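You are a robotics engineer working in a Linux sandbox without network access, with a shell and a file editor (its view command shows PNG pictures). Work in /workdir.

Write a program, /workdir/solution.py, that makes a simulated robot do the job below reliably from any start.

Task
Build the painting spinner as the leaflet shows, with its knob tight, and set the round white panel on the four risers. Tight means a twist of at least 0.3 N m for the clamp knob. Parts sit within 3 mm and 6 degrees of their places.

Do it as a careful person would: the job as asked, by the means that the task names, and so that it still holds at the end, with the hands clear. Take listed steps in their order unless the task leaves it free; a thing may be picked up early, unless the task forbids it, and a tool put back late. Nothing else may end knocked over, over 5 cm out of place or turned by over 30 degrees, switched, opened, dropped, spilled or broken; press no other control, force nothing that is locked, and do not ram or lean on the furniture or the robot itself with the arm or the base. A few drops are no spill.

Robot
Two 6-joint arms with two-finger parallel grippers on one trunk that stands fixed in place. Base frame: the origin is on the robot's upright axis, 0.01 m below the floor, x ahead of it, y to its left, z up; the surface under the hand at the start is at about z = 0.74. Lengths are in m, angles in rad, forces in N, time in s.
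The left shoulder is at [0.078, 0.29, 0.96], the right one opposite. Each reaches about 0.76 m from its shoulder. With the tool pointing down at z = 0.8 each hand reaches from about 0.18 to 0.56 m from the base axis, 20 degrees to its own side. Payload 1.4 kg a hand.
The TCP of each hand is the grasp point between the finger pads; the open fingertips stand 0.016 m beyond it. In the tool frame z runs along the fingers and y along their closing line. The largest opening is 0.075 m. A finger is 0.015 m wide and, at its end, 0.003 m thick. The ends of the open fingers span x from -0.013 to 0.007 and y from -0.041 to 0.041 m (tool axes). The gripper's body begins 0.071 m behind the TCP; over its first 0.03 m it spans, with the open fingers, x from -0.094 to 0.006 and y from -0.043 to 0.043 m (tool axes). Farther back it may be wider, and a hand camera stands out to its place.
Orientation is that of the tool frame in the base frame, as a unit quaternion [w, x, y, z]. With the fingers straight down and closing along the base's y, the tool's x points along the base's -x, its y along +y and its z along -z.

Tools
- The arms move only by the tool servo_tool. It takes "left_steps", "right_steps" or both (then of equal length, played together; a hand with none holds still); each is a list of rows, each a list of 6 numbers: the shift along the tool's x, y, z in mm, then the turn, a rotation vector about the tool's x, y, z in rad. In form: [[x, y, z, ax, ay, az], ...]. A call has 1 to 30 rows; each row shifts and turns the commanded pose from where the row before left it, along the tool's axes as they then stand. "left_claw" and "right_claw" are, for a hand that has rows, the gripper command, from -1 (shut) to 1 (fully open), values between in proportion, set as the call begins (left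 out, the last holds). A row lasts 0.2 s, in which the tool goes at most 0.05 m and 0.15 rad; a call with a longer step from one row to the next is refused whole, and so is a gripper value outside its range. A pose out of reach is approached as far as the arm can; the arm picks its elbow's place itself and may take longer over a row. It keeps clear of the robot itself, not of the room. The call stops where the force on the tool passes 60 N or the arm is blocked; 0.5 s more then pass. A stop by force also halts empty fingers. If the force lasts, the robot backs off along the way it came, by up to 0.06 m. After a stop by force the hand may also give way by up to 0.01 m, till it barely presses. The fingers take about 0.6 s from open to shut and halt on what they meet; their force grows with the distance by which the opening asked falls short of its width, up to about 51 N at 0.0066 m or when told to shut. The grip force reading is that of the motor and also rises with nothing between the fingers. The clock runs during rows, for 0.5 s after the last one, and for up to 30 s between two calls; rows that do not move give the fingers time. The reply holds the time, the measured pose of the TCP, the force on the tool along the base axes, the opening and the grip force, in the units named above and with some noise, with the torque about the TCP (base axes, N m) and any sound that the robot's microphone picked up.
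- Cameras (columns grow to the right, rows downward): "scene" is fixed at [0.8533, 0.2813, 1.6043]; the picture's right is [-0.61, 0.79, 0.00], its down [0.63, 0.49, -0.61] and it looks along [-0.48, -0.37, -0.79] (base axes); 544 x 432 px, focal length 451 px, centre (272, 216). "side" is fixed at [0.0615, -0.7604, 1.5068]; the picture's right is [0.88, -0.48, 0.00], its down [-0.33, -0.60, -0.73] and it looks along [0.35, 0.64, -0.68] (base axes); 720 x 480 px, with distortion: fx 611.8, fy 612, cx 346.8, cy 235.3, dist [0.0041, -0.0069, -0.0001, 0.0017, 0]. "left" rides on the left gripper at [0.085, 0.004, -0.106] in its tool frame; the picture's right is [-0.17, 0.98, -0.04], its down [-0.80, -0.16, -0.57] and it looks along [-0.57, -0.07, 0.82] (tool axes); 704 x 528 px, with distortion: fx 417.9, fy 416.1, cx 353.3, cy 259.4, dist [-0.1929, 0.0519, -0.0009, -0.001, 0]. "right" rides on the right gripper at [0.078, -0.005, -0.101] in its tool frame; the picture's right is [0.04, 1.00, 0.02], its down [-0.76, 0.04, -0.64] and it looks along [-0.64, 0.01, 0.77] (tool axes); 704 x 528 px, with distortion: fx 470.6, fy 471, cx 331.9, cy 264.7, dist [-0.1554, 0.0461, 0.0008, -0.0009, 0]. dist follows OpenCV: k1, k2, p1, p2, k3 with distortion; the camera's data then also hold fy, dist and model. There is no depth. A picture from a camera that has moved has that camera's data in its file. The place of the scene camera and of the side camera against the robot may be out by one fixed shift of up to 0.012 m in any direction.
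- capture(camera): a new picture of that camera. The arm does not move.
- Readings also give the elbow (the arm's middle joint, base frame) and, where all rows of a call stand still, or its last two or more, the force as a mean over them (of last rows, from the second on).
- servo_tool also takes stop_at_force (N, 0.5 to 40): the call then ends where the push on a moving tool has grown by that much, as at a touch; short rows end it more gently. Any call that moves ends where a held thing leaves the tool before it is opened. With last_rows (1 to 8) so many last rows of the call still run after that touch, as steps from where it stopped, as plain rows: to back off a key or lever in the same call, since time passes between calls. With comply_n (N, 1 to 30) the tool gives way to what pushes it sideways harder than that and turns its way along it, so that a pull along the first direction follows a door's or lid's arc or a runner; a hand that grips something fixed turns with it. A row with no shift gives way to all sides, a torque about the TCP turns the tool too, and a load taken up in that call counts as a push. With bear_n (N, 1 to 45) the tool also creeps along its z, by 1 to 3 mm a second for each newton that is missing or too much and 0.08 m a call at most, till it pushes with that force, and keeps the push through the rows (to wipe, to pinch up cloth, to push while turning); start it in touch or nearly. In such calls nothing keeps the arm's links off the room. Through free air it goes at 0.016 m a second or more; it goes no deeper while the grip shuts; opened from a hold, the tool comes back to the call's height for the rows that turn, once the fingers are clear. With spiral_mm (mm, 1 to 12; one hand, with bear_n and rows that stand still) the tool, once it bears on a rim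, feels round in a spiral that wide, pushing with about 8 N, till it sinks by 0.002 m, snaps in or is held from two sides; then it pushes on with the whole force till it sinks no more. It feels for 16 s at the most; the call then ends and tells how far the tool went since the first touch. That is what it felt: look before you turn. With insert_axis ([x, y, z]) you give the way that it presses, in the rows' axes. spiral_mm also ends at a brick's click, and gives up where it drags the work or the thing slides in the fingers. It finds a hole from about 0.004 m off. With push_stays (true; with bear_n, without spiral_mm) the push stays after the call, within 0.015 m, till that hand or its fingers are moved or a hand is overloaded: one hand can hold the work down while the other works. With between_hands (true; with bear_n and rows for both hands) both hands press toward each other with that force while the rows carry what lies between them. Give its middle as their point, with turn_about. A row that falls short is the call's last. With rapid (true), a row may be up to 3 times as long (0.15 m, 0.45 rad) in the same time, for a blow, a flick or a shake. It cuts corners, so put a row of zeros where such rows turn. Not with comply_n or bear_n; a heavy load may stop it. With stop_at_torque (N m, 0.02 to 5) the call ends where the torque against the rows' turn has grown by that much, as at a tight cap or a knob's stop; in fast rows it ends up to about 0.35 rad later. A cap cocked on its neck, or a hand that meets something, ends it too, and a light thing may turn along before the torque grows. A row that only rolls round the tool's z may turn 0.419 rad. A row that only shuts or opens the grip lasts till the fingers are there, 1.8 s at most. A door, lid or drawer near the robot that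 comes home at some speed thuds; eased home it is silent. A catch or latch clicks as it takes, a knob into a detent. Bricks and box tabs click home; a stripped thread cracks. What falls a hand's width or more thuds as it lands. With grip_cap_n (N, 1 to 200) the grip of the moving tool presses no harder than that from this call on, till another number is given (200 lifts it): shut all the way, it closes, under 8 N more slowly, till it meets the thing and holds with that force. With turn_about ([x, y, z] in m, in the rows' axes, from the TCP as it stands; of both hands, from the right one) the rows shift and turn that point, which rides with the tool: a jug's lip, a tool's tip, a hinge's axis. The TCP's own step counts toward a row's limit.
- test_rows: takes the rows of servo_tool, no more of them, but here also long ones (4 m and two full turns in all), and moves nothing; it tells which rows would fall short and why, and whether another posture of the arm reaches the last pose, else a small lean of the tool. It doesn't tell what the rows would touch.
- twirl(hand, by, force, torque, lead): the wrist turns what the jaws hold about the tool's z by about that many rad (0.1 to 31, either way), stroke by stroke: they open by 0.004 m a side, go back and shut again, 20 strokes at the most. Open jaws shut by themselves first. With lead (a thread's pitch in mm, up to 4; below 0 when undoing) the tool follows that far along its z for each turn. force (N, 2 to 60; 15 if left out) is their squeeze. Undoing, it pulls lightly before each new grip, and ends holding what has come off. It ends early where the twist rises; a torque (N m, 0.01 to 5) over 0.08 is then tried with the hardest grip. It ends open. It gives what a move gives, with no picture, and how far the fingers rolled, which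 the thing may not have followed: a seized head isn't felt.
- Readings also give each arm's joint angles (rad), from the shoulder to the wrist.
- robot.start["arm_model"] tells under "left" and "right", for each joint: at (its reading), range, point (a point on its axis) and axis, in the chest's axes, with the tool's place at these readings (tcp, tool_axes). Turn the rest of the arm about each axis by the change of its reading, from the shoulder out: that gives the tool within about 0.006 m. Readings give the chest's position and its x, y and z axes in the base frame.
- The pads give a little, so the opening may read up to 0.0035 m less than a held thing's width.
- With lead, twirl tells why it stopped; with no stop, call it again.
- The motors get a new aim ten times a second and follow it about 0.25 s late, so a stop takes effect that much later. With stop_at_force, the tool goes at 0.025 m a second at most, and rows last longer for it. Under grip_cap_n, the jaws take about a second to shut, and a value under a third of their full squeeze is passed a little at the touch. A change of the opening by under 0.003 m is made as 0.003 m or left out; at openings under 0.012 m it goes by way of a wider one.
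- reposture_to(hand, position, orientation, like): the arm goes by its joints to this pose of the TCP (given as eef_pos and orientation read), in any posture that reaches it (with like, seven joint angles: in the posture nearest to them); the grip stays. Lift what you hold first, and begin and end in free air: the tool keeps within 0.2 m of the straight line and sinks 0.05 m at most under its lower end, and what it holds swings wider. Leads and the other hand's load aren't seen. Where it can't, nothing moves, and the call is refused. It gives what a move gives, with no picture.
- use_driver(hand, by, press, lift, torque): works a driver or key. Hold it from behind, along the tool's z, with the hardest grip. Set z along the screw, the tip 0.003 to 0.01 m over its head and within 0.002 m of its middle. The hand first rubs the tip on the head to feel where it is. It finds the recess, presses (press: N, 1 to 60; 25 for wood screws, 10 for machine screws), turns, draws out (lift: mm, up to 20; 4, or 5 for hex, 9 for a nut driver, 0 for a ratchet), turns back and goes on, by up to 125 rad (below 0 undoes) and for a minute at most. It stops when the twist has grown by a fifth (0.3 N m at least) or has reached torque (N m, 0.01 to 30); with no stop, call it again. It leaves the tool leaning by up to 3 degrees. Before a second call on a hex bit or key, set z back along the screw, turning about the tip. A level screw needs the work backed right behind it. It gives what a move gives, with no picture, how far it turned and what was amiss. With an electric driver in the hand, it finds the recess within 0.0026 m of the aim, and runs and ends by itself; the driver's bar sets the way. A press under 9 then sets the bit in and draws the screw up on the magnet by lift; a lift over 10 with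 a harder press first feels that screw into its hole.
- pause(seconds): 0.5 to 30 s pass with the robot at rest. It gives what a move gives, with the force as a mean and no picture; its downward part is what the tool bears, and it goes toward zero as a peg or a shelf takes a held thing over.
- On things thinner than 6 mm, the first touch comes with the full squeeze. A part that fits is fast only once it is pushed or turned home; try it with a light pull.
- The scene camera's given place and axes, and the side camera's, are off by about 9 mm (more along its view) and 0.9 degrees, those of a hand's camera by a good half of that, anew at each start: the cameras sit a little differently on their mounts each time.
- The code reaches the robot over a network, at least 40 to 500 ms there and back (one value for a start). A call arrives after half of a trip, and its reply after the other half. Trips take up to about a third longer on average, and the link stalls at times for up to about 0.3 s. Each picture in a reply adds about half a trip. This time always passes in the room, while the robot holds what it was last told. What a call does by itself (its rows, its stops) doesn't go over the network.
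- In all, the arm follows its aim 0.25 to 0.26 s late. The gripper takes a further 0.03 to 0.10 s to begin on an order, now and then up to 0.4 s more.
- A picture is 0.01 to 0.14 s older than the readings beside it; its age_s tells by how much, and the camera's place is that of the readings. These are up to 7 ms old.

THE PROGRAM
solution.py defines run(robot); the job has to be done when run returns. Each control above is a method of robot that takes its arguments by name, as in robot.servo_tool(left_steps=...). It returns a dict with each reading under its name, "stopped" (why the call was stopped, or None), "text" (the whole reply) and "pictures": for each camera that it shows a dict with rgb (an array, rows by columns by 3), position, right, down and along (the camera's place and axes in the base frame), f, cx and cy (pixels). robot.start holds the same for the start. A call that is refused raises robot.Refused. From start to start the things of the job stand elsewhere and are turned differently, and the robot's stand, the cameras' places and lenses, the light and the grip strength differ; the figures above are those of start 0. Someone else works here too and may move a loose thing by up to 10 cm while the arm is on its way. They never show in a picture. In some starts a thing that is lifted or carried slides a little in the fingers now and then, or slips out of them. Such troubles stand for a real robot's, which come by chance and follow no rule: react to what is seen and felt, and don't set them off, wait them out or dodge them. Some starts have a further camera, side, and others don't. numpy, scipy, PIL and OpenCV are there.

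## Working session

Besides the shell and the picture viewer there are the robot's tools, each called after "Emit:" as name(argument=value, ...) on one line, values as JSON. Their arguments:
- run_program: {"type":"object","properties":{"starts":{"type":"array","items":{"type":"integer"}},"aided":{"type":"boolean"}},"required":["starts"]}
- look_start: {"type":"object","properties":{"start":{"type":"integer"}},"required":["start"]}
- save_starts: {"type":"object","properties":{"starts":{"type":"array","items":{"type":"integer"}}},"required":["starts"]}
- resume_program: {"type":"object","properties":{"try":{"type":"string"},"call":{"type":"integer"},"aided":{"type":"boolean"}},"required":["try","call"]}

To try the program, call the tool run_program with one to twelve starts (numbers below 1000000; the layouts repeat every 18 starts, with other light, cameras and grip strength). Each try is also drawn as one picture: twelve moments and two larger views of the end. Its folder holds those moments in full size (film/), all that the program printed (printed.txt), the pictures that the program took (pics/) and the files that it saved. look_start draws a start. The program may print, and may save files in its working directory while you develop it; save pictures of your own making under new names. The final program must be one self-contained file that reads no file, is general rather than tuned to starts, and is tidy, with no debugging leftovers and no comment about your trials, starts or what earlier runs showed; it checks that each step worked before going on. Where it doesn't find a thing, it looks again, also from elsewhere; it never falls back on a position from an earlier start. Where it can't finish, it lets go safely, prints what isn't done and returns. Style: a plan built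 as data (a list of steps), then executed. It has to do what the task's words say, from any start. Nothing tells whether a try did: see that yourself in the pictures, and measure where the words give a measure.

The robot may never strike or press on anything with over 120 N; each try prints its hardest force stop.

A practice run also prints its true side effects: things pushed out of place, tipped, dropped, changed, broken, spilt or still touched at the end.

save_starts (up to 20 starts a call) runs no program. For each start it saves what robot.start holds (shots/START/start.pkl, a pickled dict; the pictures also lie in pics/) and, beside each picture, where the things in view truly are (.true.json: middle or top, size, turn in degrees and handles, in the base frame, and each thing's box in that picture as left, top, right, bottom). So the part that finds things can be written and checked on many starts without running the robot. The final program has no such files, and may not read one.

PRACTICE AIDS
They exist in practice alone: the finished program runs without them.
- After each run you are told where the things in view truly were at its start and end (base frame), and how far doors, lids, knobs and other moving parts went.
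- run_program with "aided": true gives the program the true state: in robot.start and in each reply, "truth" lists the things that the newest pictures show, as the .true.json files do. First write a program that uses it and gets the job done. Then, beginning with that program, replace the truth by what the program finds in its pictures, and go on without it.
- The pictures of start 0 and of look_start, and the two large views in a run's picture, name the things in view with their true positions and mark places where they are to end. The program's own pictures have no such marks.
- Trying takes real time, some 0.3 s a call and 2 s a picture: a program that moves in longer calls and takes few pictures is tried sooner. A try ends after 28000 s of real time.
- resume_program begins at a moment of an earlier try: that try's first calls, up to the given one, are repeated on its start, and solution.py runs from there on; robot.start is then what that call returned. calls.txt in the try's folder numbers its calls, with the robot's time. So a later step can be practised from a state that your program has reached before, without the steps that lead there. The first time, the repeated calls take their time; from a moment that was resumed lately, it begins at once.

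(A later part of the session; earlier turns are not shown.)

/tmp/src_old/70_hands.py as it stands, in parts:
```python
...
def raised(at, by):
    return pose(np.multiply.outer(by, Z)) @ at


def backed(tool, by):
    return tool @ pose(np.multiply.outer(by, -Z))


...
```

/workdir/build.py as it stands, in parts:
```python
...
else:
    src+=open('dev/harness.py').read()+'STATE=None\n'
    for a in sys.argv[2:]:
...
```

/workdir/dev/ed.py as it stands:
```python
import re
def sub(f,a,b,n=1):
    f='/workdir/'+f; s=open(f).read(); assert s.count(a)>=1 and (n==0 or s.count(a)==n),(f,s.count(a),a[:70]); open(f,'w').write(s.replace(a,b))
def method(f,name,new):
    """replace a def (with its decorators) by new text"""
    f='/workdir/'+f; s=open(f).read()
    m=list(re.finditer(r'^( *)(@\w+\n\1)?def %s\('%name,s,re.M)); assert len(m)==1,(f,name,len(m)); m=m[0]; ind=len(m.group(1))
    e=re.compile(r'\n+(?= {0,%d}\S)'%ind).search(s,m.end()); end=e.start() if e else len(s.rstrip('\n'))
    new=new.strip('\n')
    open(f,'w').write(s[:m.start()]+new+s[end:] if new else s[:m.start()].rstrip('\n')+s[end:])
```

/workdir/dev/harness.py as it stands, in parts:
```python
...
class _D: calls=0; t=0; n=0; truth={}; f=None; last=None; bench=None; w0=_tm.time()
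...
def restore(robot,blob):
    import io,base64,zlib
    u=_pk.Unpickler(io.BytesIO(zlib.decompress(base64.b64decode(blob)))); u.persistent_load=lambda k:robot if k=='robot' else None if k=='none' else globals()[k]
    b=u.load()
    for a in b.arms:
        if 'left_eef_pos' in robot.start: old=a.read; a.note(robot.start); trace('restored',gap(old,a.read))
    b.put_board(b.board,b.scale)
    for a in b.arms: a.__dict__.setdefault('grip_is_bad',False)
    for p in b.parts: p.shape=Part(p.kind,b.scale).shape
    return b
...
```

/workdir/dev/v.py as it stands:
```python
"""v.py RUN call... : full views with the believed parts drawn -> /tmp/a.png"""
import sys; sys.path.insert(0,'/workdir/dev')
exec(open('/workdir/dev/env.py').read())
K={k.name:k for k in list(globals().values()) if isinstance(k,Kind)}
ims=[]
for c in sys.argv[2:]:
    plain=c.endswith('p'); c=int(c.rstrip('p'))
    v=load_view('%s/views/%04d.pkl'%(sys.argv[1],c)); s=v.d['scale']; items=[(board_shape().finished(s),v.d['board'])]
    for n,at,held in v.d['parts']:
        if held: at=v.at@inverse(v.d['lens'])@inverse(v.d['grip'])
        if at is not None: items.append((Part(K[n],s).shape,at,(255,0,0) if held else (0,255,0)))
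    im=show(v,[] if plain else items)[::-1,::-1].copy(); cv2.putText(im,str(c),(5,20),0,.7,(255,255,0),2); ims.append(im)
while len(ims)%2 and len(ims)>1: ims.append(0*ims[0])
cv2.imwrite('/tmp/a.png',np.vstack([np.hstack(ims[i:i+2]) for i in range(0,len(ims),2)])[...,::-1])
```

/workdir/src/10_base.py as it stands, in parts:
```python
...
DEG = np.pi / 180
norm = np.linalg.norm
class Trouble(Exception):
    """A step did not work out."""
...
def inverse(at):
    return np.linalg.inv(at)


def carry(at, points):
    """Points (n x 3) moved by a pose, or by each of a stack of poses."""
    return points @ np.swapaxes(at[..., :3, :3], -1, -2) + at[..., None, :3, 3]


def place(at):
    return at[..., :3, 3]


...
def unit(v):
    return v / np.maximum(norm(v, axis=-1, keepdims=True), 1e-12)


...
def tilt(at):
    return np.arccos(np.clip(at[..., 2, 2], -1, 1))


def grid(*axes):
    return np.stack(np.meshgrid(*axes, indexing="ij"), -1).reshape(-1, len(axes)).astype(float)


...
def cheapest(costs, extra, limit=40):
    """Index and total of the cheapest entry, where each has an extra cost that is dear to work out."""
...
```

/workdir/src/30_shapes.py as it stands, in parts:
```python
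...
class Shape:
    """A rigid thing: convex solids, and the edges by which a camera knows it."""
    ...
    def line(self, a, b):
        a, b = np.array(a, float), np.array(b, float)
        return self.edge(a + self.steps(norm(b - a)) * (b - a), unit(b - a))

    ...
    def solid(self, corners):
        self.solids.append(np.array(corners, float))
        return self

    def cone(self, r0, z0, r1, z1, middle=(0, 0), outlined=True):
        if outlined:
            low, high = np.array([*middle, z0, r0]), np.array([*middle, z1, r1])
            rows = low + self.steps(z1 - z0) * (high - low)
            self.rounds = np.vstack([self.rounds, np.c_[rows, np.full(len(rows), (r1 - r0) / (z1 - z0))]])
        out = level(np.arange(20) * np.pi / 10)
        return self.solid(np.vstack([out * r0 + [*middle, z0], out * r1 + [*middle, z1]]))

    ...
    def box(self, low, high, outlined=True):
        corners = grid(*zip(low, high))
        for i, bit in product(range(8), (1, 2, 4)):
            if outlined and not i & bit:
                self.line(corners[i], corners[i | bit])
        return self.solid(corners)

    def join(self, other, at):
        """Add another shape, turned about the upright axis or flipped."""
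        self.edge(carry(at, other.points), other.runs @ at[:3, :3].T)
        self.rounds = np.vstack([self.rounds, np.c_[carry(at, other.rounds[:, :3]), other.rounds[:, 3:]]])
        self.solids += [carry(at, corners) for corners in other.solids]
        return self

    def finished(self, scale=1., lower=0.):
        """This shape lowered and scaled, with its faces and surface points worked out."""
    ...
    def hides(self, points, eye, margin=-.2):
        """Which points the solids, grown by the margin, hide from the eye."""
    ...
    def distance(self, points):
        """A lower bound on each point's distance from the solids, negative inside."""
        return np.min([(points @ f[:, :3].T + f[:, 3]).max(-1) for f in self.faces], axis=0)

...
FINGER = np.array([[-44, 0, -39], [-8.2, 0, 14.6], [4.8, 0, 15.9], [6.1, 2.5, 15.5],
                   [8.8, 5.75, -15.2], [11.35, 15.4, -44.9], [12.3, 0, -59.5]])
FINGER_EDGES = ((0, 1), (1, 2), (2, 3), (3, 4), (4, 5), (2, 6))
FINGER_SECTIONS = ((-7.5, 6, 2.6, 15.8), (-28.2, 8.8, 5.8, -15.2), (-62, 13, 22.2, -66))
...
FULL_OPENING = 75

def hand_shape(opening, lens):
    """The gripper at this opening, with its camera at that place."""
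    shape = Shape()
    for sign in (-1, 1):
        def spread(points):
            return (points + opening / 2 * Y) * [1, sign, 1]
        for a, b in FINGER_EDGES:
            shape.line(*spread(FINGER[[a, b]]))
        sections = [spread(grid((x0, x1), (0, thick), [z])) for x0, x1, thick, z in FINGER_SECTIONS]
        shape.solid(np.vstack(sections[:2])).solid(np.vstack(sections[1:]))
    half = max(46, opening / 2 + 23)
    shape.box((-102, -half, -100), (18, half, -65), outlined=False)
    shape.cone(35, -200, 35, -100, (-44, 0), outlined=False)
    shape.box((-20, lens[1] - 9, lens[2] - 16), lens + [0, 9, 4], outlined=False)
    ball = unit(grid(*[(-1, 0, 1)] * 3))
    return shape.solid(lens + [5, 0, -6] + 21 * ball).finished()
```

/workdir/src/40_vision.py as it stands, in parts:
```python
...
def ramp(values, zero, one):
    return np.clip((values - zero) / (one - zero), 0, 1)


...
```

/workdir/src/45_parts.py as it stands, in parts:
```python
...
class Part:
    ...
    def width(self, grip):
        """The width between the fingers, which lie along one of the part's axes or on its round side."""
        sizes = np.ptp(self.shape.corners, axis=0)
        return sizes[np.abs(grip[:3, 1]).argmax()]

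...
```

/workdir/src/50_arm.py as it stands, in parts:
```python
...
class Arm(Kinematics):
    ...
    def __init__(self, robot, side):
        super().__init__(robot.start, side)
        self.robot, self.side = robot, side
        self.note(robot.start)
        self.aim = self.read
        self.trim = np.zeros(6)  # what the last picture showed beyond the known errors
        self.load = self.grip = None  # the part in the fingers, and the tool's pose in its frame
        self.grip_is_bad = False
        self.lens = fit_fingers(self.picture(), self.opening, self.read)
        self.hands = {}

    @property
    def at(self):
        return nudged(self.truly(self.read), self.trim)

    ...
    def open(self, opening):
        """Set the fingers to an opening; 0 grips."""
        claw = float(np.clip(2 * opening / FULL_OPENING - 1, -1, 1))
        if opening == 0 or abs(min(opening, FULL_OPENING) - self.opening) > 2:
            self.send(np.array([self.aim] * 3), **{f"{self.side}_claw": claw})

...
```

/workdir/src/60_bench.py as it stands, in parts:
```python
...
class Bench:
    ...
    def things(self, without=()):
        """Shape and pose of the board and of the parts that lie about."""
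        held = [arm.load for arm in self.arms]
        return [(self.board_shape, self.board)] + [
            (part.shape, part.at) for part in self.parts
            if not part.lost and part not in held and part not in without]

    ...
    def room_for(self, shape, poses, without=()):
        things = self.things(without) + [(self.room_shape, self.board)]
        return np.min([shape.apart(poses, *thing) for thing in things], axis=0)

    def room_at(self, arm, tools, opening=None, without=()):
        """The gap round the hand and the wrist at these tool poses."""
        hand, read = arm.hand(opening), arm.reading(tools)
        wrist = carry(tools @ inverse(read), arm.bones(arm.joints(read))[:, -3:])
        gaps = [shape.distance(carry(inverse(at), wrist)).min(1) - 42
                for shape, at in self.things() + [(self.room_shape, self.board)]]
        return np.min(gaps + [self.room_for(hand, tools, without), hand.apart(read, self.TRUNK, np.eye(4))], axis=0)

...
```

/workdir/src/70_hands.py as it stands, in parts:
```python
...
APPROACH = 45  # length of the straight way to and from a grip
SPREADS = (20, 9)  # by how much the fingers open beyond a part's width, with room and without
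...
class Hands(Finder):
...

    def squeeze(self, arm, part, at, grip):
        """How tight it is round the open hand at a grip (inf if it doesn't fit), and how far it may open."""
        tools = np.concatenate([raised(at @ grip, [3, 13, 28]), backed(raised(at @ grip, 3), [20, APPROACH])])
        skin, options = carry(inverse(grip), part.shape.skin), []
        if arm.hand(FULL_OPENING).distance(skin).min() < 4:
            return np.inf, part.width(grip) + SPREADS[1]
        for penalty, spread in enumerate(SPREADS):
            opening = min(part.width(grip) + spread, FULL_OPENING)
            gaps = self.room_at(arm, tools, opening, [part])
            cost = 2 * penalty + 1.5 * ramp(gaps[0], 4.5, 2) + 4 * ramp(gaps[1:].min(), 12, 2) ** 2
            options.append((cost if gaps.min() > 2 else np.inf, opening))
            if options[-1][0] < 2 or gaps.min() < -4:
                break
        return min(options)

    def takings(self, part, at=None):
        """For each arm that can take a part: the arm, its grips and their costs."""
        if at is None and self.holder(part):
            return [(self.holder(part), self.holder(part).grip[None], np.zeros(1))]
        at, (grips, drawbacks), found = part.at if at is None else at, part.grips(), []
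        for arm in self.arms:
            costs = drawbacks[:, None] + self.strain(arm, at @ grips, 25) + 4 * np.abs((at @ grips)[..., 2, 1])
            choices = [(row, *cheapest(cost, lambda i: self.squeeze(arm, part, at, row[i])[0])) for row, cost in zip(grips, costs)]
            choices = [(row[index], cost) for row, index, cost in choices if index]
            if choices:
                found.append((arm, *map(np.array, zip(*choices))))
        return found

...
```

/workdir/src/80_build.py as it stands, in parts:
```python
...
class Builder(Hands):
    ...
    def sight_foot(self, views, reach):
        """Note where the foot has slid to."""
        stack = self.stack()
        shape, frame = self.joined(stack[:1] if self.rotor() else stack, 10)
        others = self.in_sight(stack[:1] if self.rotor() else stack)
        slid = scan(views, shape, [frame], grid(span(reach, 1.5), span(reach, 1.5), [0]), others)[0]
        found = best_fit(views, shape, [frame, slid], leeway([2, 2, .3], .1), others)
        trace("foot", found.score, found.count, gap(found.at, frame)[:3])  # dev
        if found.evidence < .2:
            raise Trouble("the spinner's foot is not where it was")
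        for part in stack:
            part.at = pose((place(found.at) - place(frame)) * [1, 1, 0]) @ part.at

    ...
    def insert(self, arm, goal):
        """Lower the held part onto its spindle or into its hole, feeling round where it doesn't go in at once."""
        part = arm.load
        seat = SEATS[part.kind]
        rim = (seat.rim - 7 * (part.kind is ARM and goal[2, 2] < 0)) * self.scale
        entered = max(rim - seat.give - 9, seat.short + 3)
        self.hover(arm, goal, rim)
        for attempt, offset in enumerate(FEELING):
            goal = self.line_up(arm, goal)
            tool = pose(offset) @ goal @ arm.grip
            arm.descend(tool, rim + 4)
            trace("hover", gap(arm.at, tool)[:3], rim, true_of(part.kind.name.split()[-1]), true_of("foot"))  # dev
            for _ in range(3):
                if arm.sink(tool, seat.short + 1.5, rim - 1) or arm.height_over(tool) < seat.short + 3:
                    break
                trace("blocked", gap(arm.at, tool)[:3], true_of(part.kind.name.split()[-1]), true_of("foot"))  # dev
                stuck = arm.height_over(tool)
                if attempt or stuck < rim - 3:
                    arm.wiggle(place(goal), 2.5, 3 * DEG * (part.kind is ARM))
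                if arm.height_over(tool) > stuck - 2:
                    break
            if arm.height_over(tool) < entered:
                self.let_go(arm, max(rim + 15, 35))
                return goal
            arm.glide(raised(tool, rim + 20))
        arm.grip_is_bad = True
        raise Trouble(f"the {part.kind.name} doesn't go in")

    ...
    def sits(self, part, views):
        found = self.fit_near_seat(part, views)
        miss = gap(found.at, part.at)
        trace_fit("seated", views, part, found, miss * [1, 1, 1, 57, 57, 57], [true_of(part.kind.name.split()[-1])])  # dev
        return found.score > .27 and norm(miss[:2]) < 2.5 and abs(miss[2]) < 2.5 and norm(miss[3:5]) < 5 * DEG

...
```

```bash
cd /workdir && dev/tr 020_start2 310 999 "tie\| foot \| turn \| rotor " | head -n 70; W=200 dev/tr 020_start2 | grep " turn " | awk 'NR%3==1' | head -20
```

```text
313 fit#1 confirm clamp knob sc .57 n100 [343.5 -126. 749.6] tilt .0 [1.05 -.28 .03] [.57]
317 gripped 30.00 31.28 [-.68 .26 -.65 0 0. 0.]
319 fit#2 held clamp knob sc .50 n58 [345. -125.7 774.4] tilt .1 [-.2 .13 -1.71 -.1 .46 .05]
324 fit#3 held clamp knob sc .72 n73 [535. -143. 908.9] tilt .5 [.36 -.06 -.49 .07 -.26 -.03]
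330 hover [1.26 .08 11.82] kn(528 -139 886 y132 t0) hu(526 -138 844 y-120 t0)
331 sink 8.08 0 [-.51 -.02 8.59] [1.6 1.5 4.8]
332 sink 4.58 0 [-1.13 -.02 8.06] [1.6 .5 8.2]
333 sink 1.08 4.64 [-.7 -.63 7.08] [-2.4 -.9 7.6]
333 brace 12 14 149.04 -30.00 70.00
514 fit#4 seated clamp knob sc .73 n300 [536.2 -139.5 879.2] tilt .5 [.31 -.05 .37 -.38 .3 0.] ['kn(526 -138 876 y90 t0)']
514 CHECKPOINT screw the clamp knob tight wall 1190 cpu 12
514 take riser right .13 lean 7.97 8.00
518 fit#5 confirm riser sc .69 n94 [421.5 -281.9 785.8] tilt .0 [-.12 2.39 -0.] [.69]
523 gripped 24.00 25.42 [.2 -.78 -.67 0 0 0.]
525 fit#6 held riser sc .57 n52 [421.9 -284.3 808.8] tilt .1 [-.97 .11 -.39 .01 .23 0.]
533 fit#7 held riser sc .60 n71 [472.5 -220.3 914.3] tilt .6 [-.02 0 .13 .18 .29 .02]
539 hover [-.28 -.95 13.62] 10.75 ri(464 -222 892 y-91 t0) ri(467 -281 783 y-175 t0) ri(520 -280 783 y61 t0) ri(574 -278 783 y-140 t0) fo(526 -138 797 y-88 t0)
540 sink 10.45 0 [-.96 -.55 10.62] [1.3 .4 -.2]
541 sink 6.95 0 [-.15 -.88 8.66] [1.4 .9 -.4]
542 sink 3.45 .00 [.37 -.09 5.84] [-.8 .1 .9]
543 sink -.05 .08 [-.12 -.1 2.27] [.9 .4 -.1]
544 sink -2.55 .00 [.1 -.62 -.02] [0. -.2 .1]
548 fit#8 seated riser sc .59 n200 [473.7 -223.3 881.7] tilt .2 [-.05 -.18 0 .23 -.08 -0.] ['ri(464 -222 879 y-91 t0) ri(467 -281 783 y-175 t0) ri(520 -280 783 y61 t0) ri
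548 CHECKPOINT set riser 1 in its arm's middle hole wall 1264 cpu 21
548 take riser right .37 lean 16.02 16.00
555 fit#9 confirm riser sc .47 n14 [528.7 -282.1 785.7] tilt .0 [-.56 -.77 -0.] [.47]
563 gripped 24.50 25.42 [-.65 .42 .15 0. 0. 0.]
565 fit#10 held riser sc .48 n21 [530.4 -282.5 811.1] tilt 2.6 [-.76 .22 -.69 .18 2.58 -.05]
571 fit#11 held riser sc .57 n77 [449.8 -79.1 914.5] tilt 2.2 [-.55 -.04 .7 .2 -2.43 -.06]
575 hover [-.11 -.19 16.06] 10.75 ri(464 -222 879 y-91 t0) ri(467 -281 783 y-175 t0) ri(443 -77 895 y137 t0) ri(574 -278 783 y-140 t0) fo(526 -138 797 y-88 t0)
576 sink 12.16 0 [-.39 .6 9.78] [1.7 -.1 -.8]
577 sink 8.66 0 [-1.07 .38 7.97] [-.4 0. 1.1]
578 sink 5.16 0 [-.95 1.35 3.7] [-.2 -.2 .6]
579 sink 1.96 0 [-.61 .72 .26] [-1.3 -1.1 -.6]
583 fit#12 seated riser sc .57 n178 [452.4 -78.6 881.7] tilt .3 [-.04 .02 -.06 -.19 .26 0.] ['ri(464 -222 879 y-91 t0) ri(467 -281 783 y-175 t0) ri(443 -77 879 y137 t0) r
583 CHECKPOINT set riser 2 in its arm's middle hole wall 1327 cpu 29
583 take riser right 1.89 lean 32.02 32.00
589 fit#13 confirm riser sc .67 n98 [583.4 -278.7 785.8] tilt .0 [.66 .82 -.03] [.67]
595 gripped 24.50 25.42 [-1.45 -.49 .45 0. 0. 0.]
597 fit#14 held riser sc .63 n59 [584.3 -278.7 806.5] tilt .6 [-.08 .09 .17 -.37 .16 .23]
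602 CHECKPOINT trouble wall 1357 cpu 33
611 take riser right 1.27 lean 32.41 32.39
616 CHECKPOINT trouble wall 1397 cpu 37
625 take riser right .90 lean 32.41 32.39
630 CHECKPOINT trouble wall 1437 cpu 40
639 take riser right 1.71 lean 32.41 32.39
644 CHECKPOINT trouble wall 1478 cpu 44
653 take riser right 1.03 lean 32.41 32.39
658 CHECKPOINT trouble wall 1520 cpu 48
667 take riser right .86 lean 32.41 32.39
672 CHECKPOINT trouble wall 1561 cpu 51
672 take riser right 2.56 lean 32.41 40.00
676 fit#15 held riser sc .54 n59 [391. 221.8 807.7] tilt 7.9 [.23 .05 -.53 .57 -.32 -.36]
678 sink 3.48 0 [1.09 .67 4.43] [.5 1.7 -.4]
679 sink -.02 0 [.91 .74 1.72] [.2 .9 1.]
680 sink -2.52 .00 [.73 .91 -.28] [.4 .4 1.7]
683 fit#16 confirm riser sc .07 n98 [388.6 218.8 782.] tilt .0 [-4.62 -5.33 0.] [-.01]
691 fit#17 found riser sc .64 n284 [376.3 205.2 769.8] tilt 90.5
338 turn 50.00 -.00 .02 [-2.03 -1.41 -4.03 -.4 .7 -.69] [-3.1 -.8 3.8] kn(527 -138 883 y83 t0) hu(527 -138 844 y-122 t0)
345 turn 160.00 .04 .00 [-2.95 -1.12 -3.99 -.26 .61 -1.13] [-.4 .1 7.8] kn(527 -139 883 y-26 t1) hu(527 -138 844 y-127 t1)
352 turn 270.00 .02 .00 [-2.65 -1.72 -3.49 -.32 .48 -1.26] [-.5 -.4 4.2] kn(527 -138 883 y-135 t0) hu(527 -138 844 y-128 t0)
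359 turn 380.00 .02 .01 [-2.65 -1.02 -3.69 -.43 .55 -.8] [-2.2 -.8 4.1] kn(527 -138 882 y116 t0) hu(527 -138 844 y-128 t0)
366 turn 490.00 .05 .00 [-.66 -.48 -.36 -.44 -.05 -.87] [-.6 -.2 .7] kn(527 -139 882 y7 t0) hu(527 -138 844 y-128 t0)
373 turn 600.00 .04 .00 [-.56 -.48 -1.16 -.49 -.06 -1.21] [.9 1.5 5.3] kn(527 -139 881 y-102 t0) hu(527 -138 844 y-128 t0)
380 turn 710.00 .03 .00 [-.76 -1.28 .24 -.36 .2 -.94] [-2.1 -.9 0.] kn(526 -138 881 y151 t0) hu(526 -138 844 y-128 t0)
387 turn 820.00 .05 .01 [-.66 -.68 -.56 -.34 .2 -1.05] [1.6 .3 5.9] kn(526 -139 881 y41 t0) hu(526 -139 844 y-128 t0)
394 turn 930.00 .04 .00 [-.06 -.98 -.26 -.35 -.05 -.71] [-1.5 -1.2 -.5] kn(526 -138 880 y-69 t0) hu(526 -138 844 y-128 t0)
401 turn 1040.00 .05 .01 [-.46 -1.18 -1.06 -.44 .07 -.97] [1.3 .4 4.4] kn(526 -138 880 y-178 t0) hu(526 -138 844 y-128 t0)
408 turn 1125.00 .04 .00 [.46 -1.06 -.54 -.23 -.14 -1.05] [.7 -.1 6.7] kn(526 -138 880 y98 t0) hu(526 -138 844 y-128 t0)
411 turn 1200.00 .03 .00 [-.08 -.11 -.08 -.42 -.05 -1.04] [-2.5 -.6 1.9] kn(527 -138 879 y23 t0) hu(527 -138 844 y-128 t0)
419 turn 1260.00 .07 .02 [-1.16 -.58 -1.56 -.47 .52 -.71] [-.5 -.6 .1] kn(527 -139 879 y-29 t1) hu(527 -139 845 y-126 t1)
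422 turn 1320.00 .05 .02 [-.44 .43 -1.05 -.18 .43 -.78] [-2.3 -1. -.1] kn(526 -139 879 y-89 t1) hu(526 -138 844 y-128 t0)
429 turn 1395.00 .06 .00 [-.79 -.29 -1.66 -.12 .31 -.79] [-2. -1.5 1.1] kn(527 -138 879 y-162 t0) hu(527 -138 844 y-128 t0)
436 turn 1455.00 .04 .00 [.46 -.46 -.14 -.54 .21 -.93] [2.3 .8 2.8] kn(526 -139 879 y142 t1) hu(526 -139 844 y-126 t0)
439 turn 1530.00 .03 .00 [.82 -.51 .42 -.46 .33 -.94] [-2.1 -.6 .3] kn(526 -138 878 y67 t0) hu(526 -138 844 y-128 t0)
446 turn 1590.00 .03 .00 [-.76 .22 -1.16 -.51 -.06 -1.11] [-1.9 -.7 -.3] kn(527 -139 878 y8 t0) hu(526 -139 845 y-128 t0)
449 turn 1650.00 .07 .00 [-.34 .03 -.45 -.25 .19 -.8] [-2.2 -1.6 0.] kn(527 -138 878 y-52 t0) hu(526 -138 844 y-128 t0)
456 turn 1725.00 .03 .00 [-.29 -.29 .04 -.33 .2 -.94] [1.4 .2 3.] kn(526 -138 878 y-127 t0) hu(526 -138 844 y-128 t0)
```

```bash
cd /workdir && W=150 dev/tr 020_start2 | grep " turn " | tail -7; dev/tr 020_start2 598 616 | grep "foot"; OMP_NUM_THREADS=1 python dev/v.py 020_start2 601 602 555 565
```

```text
492 turn 2165.00 .06 .05 [-.39 .11 -.86 -.53 .54 -1.1] [-1.2 -.3 .8] kn(526 -138 876 y159 t0) hu(526 -138 844 y-128 t0)
493 turn 2190.00 .02 .05 [-.58 -.41 -.88 -.28 .51 -1.04] [1.1 -.3 5.6] kn(526 -138 876 y134 t0) hu(526 -138 844 y-128 t0)
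494 turn 2200.00 .04 .05 [-.84 .23 -.65 -.31 .33 -.93] [-2.1 -1.5 1.7] kn(527 -138 876 y124 t0) hu(527 -138 844 y-128 t0)
499 turn 2225.00 .29 .00 [-.04 -.26 -.54 -.22 .36 -2.27] [1. -.3 7.] kn(527 -139 876 y102 t0) hu(527 -139 844 y-130 t0)
500 turn 2236.91 .53 .00 [-.11 -.1 -.69 .17 .27 -3.29] [-1.2 -1.4 3.] kn(526 -139 876 y91 t0) hu(526 -139 844 y-132 t0)
501 turn 2240.91 .52 .00 [-.24 .24 -.52 .22 .14 -3.65] [1.5 -1.4 6.5] kn(526 -139 876 y87 t0) hu(526 -139 844 y-133 t0)
502 turn 2244.91 .63 .00 [-.05 -.11 -.54 .44 .21 -4.03] [-.7 -.9 4.6] kn(526 -138 876 y84 t0) hu(526 -139 844 y-134 t0)
602 foot .54 11 [.1 -.73 .02]
602 TROUBLE set riser 3 in its arm's middle hole the spinner's foot is not where it was ['fit_part', 'insert', 'line_up', 'sight_spinner', 'sight_foot']
611 foot .69 552 [.13 -.74 .21]
616 foot .58 22 [-.08 -.99 .03]
616 TROUBLE set riser 3 in its arm's middle hole the spinner's foot is not where it was ['fit_part', 'insert', 'line_up', 'sight_spinner', 'sight_foot']
```

View /tmp/a.png

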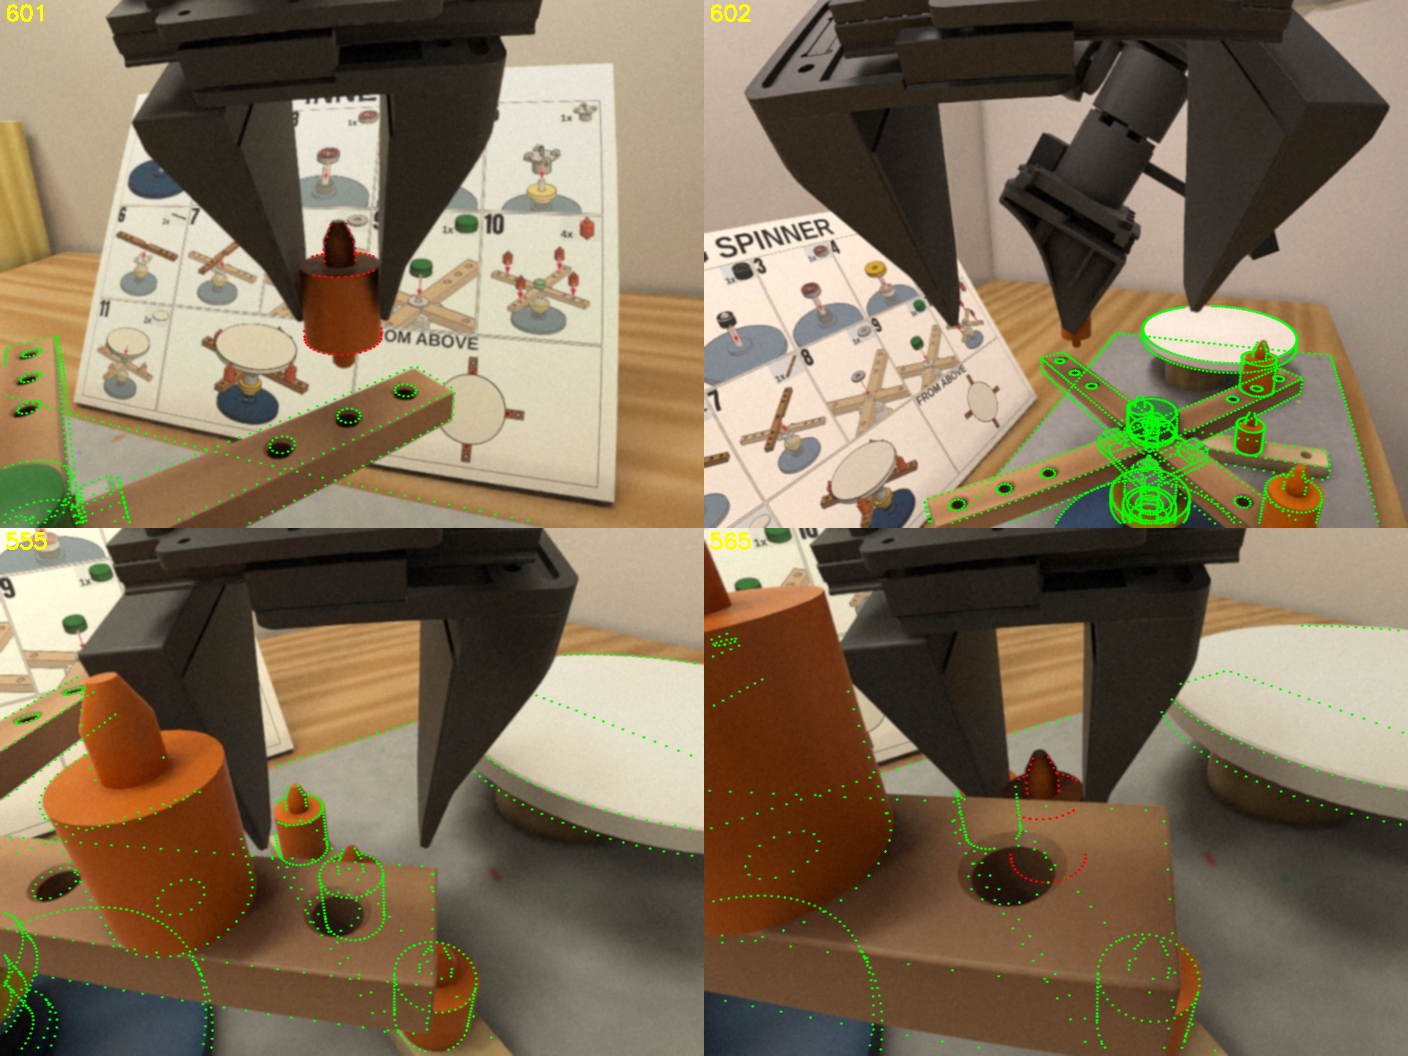

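```bash
cd /workdir && cat > /tmp/e.py <<'E'
exec(open('/workdir/dev/ed.py').read())
f='src/80_build.py'
sub(f,'''        if found.evidence < .2:
            raise Trouble("the spinner's foot is not where it was")
''','''        if found.count < 80:
            return
        if found.score < .3:
            raise Trouble("the spinner's foot is not where it was")
''')
sub(f,'"""Note where the foot has slid to."""','"""Note where the foot has slid to, if it is in sight."""')
sub(f,'true_of(part.kind.name.split()[-1]), true_of("foot"))','true_of(part.kind.name.split()[-1], goal), true_of("foot"))',0)
sub(f,'[true_of(part.kind.name.split()[-1])]','[true_of(part.kind.name.split()[-1], part.at)]')
f='src/30_shapes.py'
method(f,'hand_shape','''
def body_shape(opening, lens):
    """The gripper without its fingers, with its camera at that place."""
    half = max(46, opening / 2 + 23)
    shape = Shape().box((-102, -half, -100), (18, half, -65), outlined=False)
    shape.cone(35, -200, 35, -100, (-44, 0), outlined=False)
    shape.box((-20, lens[1] - 9, lens[2] - 16), lens + [0, 9, 4], outlined=False)
    return shape.solid(lens + [5, 0, -6] + 21 * unit(grid(*[(-1, 0, 1)] * 3)))


def hand_shape(opening, lens):
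    shape = body_shape(opening, lens)
    for sign in (-1, 1):
        def spread(points):
            return (points + opening / 2 * Y) * [1, sign, 1]
        for a, b in FINGER_EDGES:
            shape.line(*spread(FINGER[[a, b]]))
        sections = [spread(grid((x0, x1), (0, thick), [z])) for x0, x1, thick, z in FINGER_SECTIONS]
        shape.solid(np.vstack(sections[:2])).solid(np.vstack(sections[1:]))
    return shape.finished()
''')
sub('src/50_arm.py','''        self.hands = {}
''','''        self.body, self.hands = body_shape(50, place(self.lens)).finished(), {}
''')
f='src/70_hands.py'
method(f,'squeeze','''
    def squeeze(self, arm, part, at, grip):
        """How tight it is round the open hand at a grip (inf if it doesn't fit), and how far it may open."""
        tools = np.concatenate([raised(at @ grip, [3, 13, 28]), backed(raised(at @ grip, 3), [20, APPROACH])])
        room = min(self.room_for(arm.body, tools, [part]).min(), arm.body.distance(carry(inverse(grip), part.shape.skin)).min())
        options = [(np.inf, part.width(grip) + SPREADS[-1])]
        for penalty, spread in enumerate(SPREADS) if room > 4 else ():
            opening = min(part.width(grip) + spread, FULL_OPENING)
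            gaps = self.room_at(arm, tools, opening, [part])
            cost = 2 * penalty + 1.5 * ramp(gaps[0], 4.5, 2) + 3 * ramp(gaps[1:].min(), 12, 2) ** 2
            if gaps.min() > 2:
                options.append((cost + 2 * ramp(room, 30, 4) ** 2, opening))
            if gaps.min() > 2 and cost < 2 or gaps.min() < -4:
                break
        return min(options)

    def hidden(self, arm, part, at, grip):
        """The share of a part that other things hide from the camera as the hand comes to a grip."""
        points, eye = carry(at, part.shape.skin[::5]), place(backed(at @ grip, APPROACH) @ arm.lens)
        return np.any([shape.hides(carry(inverse(where), points), carry(inverse(where), eye[None])[0], -1)
                       for shape, where in self.things([part]) if where[2, 3] > at[2, 3] + 15] or [[False]], axis=0).mean()
''')
sub(f,'''            choices = [(row, *cheapest(cost, lambda i: self.squeeze(arm, part, at, row[i])[0])) for row, cost in zip(grips, costs)]
            choices = [(row[index], cost) for row, index, cost in choices if index]
''','''            choices = [(row, *cheapest(cost, lambda i: self.squeeze(arm, part, at, row[i])[0])) for row, cost in zip(grips, costs)]
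            choices = [(row[index], cost + 3 * self.hidden(arm, part, at, row[index])) for row, index, cost in choices if index]
''')
f='dev/harness.py'
method(f,'true_of','''
def true_of(word,at=None):
    ts=[t for t in _D.last.get('truth',[]) if word in t['name']]
    if at is not None: ts=sorted(ts,key=lambda t:norm(np.array(t['centre'])*1e3-place(at))+abs(t['tilt']-tilt(at)/DEG)*(word=='arm'))[:1]
    return ' '.join('%s(%.0f %.0f %.0f y%.0f t%d)'%(word[:2],*np.array(t['centre'])*1e3,t['yaw'],t['tilt']) for t in ts)
''')
sub(f,"a.__dict__.setdefault('grip_is_bad',False)","a.body=body_shape(50,place(a.lens)).finished()")
E
python /tmp/e.py && python build.py dev runs/020_start2/states/548.pkl
```

```text
2378 lines 263073 chars
```

Emit:
resume_program(try="020_start2", call=548, aided=true)

```text
start 2: the program ran to its end; ended at 1428 s after 243 calls; force stops 0; side effects: none; picture: runs/021_start2/film.png
truly, at the start (base frame, m): spacer collar middle [0.655, 0.125, 0.762], turned 162.0 degrees; ball bearing middle [0.346, 0.183, 0.76], turned -62.0 degrees; drip shield middle [0.62, 0.257, 0.759], turned 168.0 degrees; spinner hub middle [0.495, 0.262, 0.784], turned -108.0 degrees; wide washer middle [0.477, 0.134, 0.769], turned 72.0 degrees; spinner arm middle [0.523, -0.001, 0.761], turned -165.0 degrees; spinner arm middle [0.521, 0.077, 0.761], turned -176.0 degrees; panel riser middle [0.413, -0.283, 0.783], turned 58.0 degrees; panel riser middle [0.467, -0.281, 0.783], turned -175.0 degrees; panel riser middle [0.52, -0.28, 0.783], turned 61.0 degrees; panel riser middle [0.574, -0.278, 0.783], turned -140.0 degrees; round painting panel middle [0.52, -0.451, 0.813], turned -126.0 degrees; clamp knob middle [0.334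, -0.125, 0.746], turned 71.0 degrees; spinner foot middle [0.526, -0.138, 0.797], turned -88.0 degrees; spinner work board middle [0.516, -0.138, 0.773], turned -88.0 degrees
truly, at the end (base frame, m): spacer collar middle [0.526, -0.138, 0.785], turned 160.0 degrees; ball bearing middle [0.526, -0.138, 0.799], turned -147.0 degrees; drip shield middle [0.527, -0.138, 0.809], turned 130.0 degrees; spinner hub middle [0.526, -0.138, 0.844], turned -160.0 degrees; wide washer middle [0.526, -0.138, 0.866], turned 7.0 degrees; spinner arm middle [0.526, -0.138, 0.858], turned -159.0 degrees; spinner arm middle [0.526, -0.138, 0.858], turned 111.0 degrees; panel riser middle [0.43, -0.176, 0.879], turned -123.0 degrees; panel riser middle [0.623, -0.101, 0.879], turned -177.0 degrees; panel riser middle [0.564, -0.234, 0.879], turned 0.0 degrees; panel riser middle [0.488, -0.042, 0.879], turned 115.0 degrees; round painting panel middle [0.526, -0.138, 0.896], turned -89.0 degrees; clamp knob middle [0.526, -0.138, 0.876], turned 58.0 degrees; spinner work board middle [0.516, -0.138, 0.773], turned -88.0 degrees; spinner foot middle [0.526, -0.138, 0.797], turned -88.0 degrees
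Could not yet lay the panel on the risers: the panel has moved
Could not yet lay the panel on the risers: the panel has moved
Could not yet lay the panel on the risers: the panel has moved
Could not yet lay the panel on the risers: the panel has moved
```

```bash
cd /workdir && dev/tr 021_start2 310 999 "tie\| foot \.\| turn \| rotor \|gripped" | head -n 80
```

```text
548 restored [-.1 -.2 .2 0. 0 -0.]
548 restored [.1 -.1 .1 0 0. 0.]
548 take riser right .96 lean 24.01 24.00
554 fit#1 confirm riser sc .64 n99 [583.2 -278.9 785.8] tilt .0 [.47 .63 -.02] [.64]
562 fit#2 held riser sc .54 n55 [582.6 -279.8 806.6] tilt .9 [-.06 .26 -.72 .84 -.19 -.37]
568 foot .59 380 [.38 -.5 .7]
568 fit#3 held riser sc .57 n73 [453.5 -78.6 913.] tilt .4 [.35 -.16 -.44 .04 .04 -.02]
572 hover [.42 -.31 16.97] 10.75 ri(443 -77 896 y147 t1) fo(526 -138 797 y-88 t0)
573 sink 12.83 0 [-.66 -1.12 13.84] [-.8 .3 -.9]
574 sink 9.33 0 [-.92 -.33 10.18] [-2. -1. -.4]
575 sink 5.83 0 [-.82 .15 7.62] [.2 -.5 -.1]
576 sink 2.33 .00 [-.78 -.27 4.] [.3 .1 -.1]
577 sink -1.17 .00 [-.26 -.2 .41] [.1 .5 .7]
581 foot .57 379 [.09 .17 .67]
581 fit#4 seated riser sc .49 n174 [452.2 -78.5 881.7] tilt .5 [-.39 .19 -.04 .44 -.25 -0.] ['ri(442 -77 879 y147 t0)']
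581 CHECKPOINT set riser 2 in its arm's middle hole wall 1089 cpu 8
581 take riser right 3.76 lean 32.01 32.00
587 fit#5 confirm riser sc .69 n98 [529. -279.8 785.7] tilt .0 [-.24 1.56 -.01] [.69]
596 fit#6 held riser sc .58 n56 [529.4 -279.8 808.5] tilt .4 [.02 .15 -.11 -.06 .24 .04]
602 foot .55 15 [-.12 -1.12 .03]
602 fit#7 held riser sc .57 n85 [617.5 -201.6 915.3] tilt .1 [-.01 -.04 .02 .12 -.06 -.07]
608 hover [.02 -.94 12.28] 10.75 ri(609 -199 890 y32 t0) fo(526 -138 797 y-88 t0)
609 sink 9.52 0 [.12 -.15 9.41] [1.2 -.1 .3]
610 sink 6.02 0 [-.37 .05 7.01] [2.8 -.1 1.]
611 sink 2.52 0 [-.66 -.27 3.62] [.4 .5 0.]
612 sink -.60 0 [-.25 -.88 2.01] [1.1 1.2 -.4]
613 sink -3.10 .00 [.05 -.59 .32] [.6 .3 1.]
618 foot .55 15 [-.11 -1.23 .03]
618 fit#8 seated riser sc .51 n179 [619.4 -201.9 881.8] tilt .2 [.18 .04 .08 -.16 .12 0.] ['ri(609 -199 879 y32 t0)']
618 CHECKPOINT set riser 3 in its arm's middle hole wall 1154 cpu 16
618 spin -30.00 right .60
623 foot .71 30 [.63 1.08 .09]
632 foot .66 21 [1.09 .59 .07]
632 take riser right 2.94 lean 40.02 40.00
636 fit#9 confirm riser sc .74 n97 [475.6 -281.8 785.7] tilt .0 [.08 1.06 -.03] [.74]
643 fit#10 held riser sc .64 n61 [477.2 -281.9 810.5] tilt .7 [-.95 .15 -.04 -.16 0. .13]
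648 foot .65 147 [-.46 -1.78 .16]
648 fit#11 held riser sc .48 n89 [631.5 -99.7 913.4] tilt 1.5 [.77 .04 -1.32 -.17 1.67 .16]
652 hover [-.01 -.47 15.92] 10.75 ri(621 -99 894 y-176 t2) fo(526 -138 797 y-88 t0)
653 sink 12.08 0 [.29 .23 15.02] [-.1 -.4 .4]
654 sink 8.58 .00 [.2 0 11.82] [1.4 1.1 -.7]
655 sink 5.08 .00 [1.27 .48 9.85] [-.1 .2 .7]
656 sink 1.58 .00 [2.27 1.26 7.45] [-1.7 -.1 1.4]
657 sink -1.92 .00 [3.06 .53 5.76] [-1.2 -.4 3.1]
658 sink -5.42 .88 [3.46 1.42 4.17] [-1.8 -.1 6.9]
658 blocked [3.46 1.42 4.17] ri(626 -98 884 y-176 t4) fo(526 -138 797 y-88 t0)
662 foot .65 148 [.07 .01 .17]
662 fit#12 held riser sc .47 n84 [632.7 -100. 914.4] tilt .3 [.36 .04 -.47 .06 .44 -.06]
666 hover [.44 -.15 15.39] 10.75 ri(623 -99 894 y-177 t2) fo(526 -138 797 y-88 t0)
667 sink 11.70 0 [-.94 -.35 12.28] [.4 -.7 1.]
668 sink 8.20 0 [.27 -.37 9.36] [-1.3 -.8 1.4]
669 sink 4.70 0 [.38 -.8 6.06] [-1.8 -.4 .6]
670 sink 1.20 0 [.18 -.62 .87] [.4 .7 .1]
674 foot .64 149 [-.04 .1 .17]
674 fit#13 seated riser sc .22 n179 [632.2 -103.9 881.8] tilt .3 [.18 .12 .1 -.11 .24 0.] ['ri(623 -101 879 y-177 t0)']
683 foot .60 464 [.53 3.09 .28]
683 fit#14 seated riser sc .64 n295 [633. -101.6 881.8] tilt .2 [.37 -.22 .05 .05 -.18 0.] ['ri(623 -101 879 y-177 t0)']
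683 CHECKPOINT set riser 4 in its arm's middle hole wall 1309 cpu 34
689 fit#15 confirm panel sc .73 n557 [528.1 -452.4 816.8] tilt .1 [-.1 .27 .02] [.73]
689 take panel .61 1.50 ro(520 -451 813 y-126 t0)
692 fit#16 confirm panel sc .44 n101 [522.9 -450. 816.8] tilt .2 [-5.18 2.39 .03] [.44]
692 TROUBLE lay the panel on the risers the panel has moved ['lay_panel', 'take_panel']
692 CHECKPOINT trouble wall 1326 cpu 35
700 foot .54 488 [.13 .23 .12]
706 fit#17 confirm panel sc .67 n553 [528.1 -452.5 816.9] tilt .3 [5.14 -2.51 .05] [.67]
706 take panel .59 1.50 ro(520 -451 813 y-126 t0)
709 fit#18 confirm panel sc .50 n102 [522.6 -450. 817.] tilt .3 [-5.44 2.55 .07] [.32]
709 TROUBLE lay the panel on the risers the panel has moved ['lay_panel', 'take_panel']
709 CHECKPOINT trouble wall 1359 cpu 39
717 foot .54 481 [-.07 -.04 .14]
723 fit#19 confirm panel sc .66 n553 [528. -452.5 817.] tilt .4 [5.38 -2.47 .04] [.66]
723 take panel .56 1.50 ro(520 -451 813 y-126 t0)
726 fit#20 confirm panel sc .50 n103 [524. -450.5 817.] tilt .4 [-4.06 1.97 .01] [.49]
726 TROUBLE lay the panel on the risers the panel has moved ['lay_panel', 'take_panel']
726 CHECKPOINT trouble wall 1392 cpu 44
734 foot .54 480 [.07 -.04 .18]
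740 fit#21 confirm panel sc .66 n552 [528.1 -452.3 817.] tilt .4 [4.13 -1.83 .04] [.66]
740 take panel .55 1.50 ro(520 -451 813 y-126 t0)
743 fit#22 confirm panel sc .49 n104 [522.9 -450.1 817.1] tilt .4 [-5.19 2.23 .02] [.49]
743 TROUBLE lay the panel on the risers the panel has moved ['lay_panel', 'take_panel']
```

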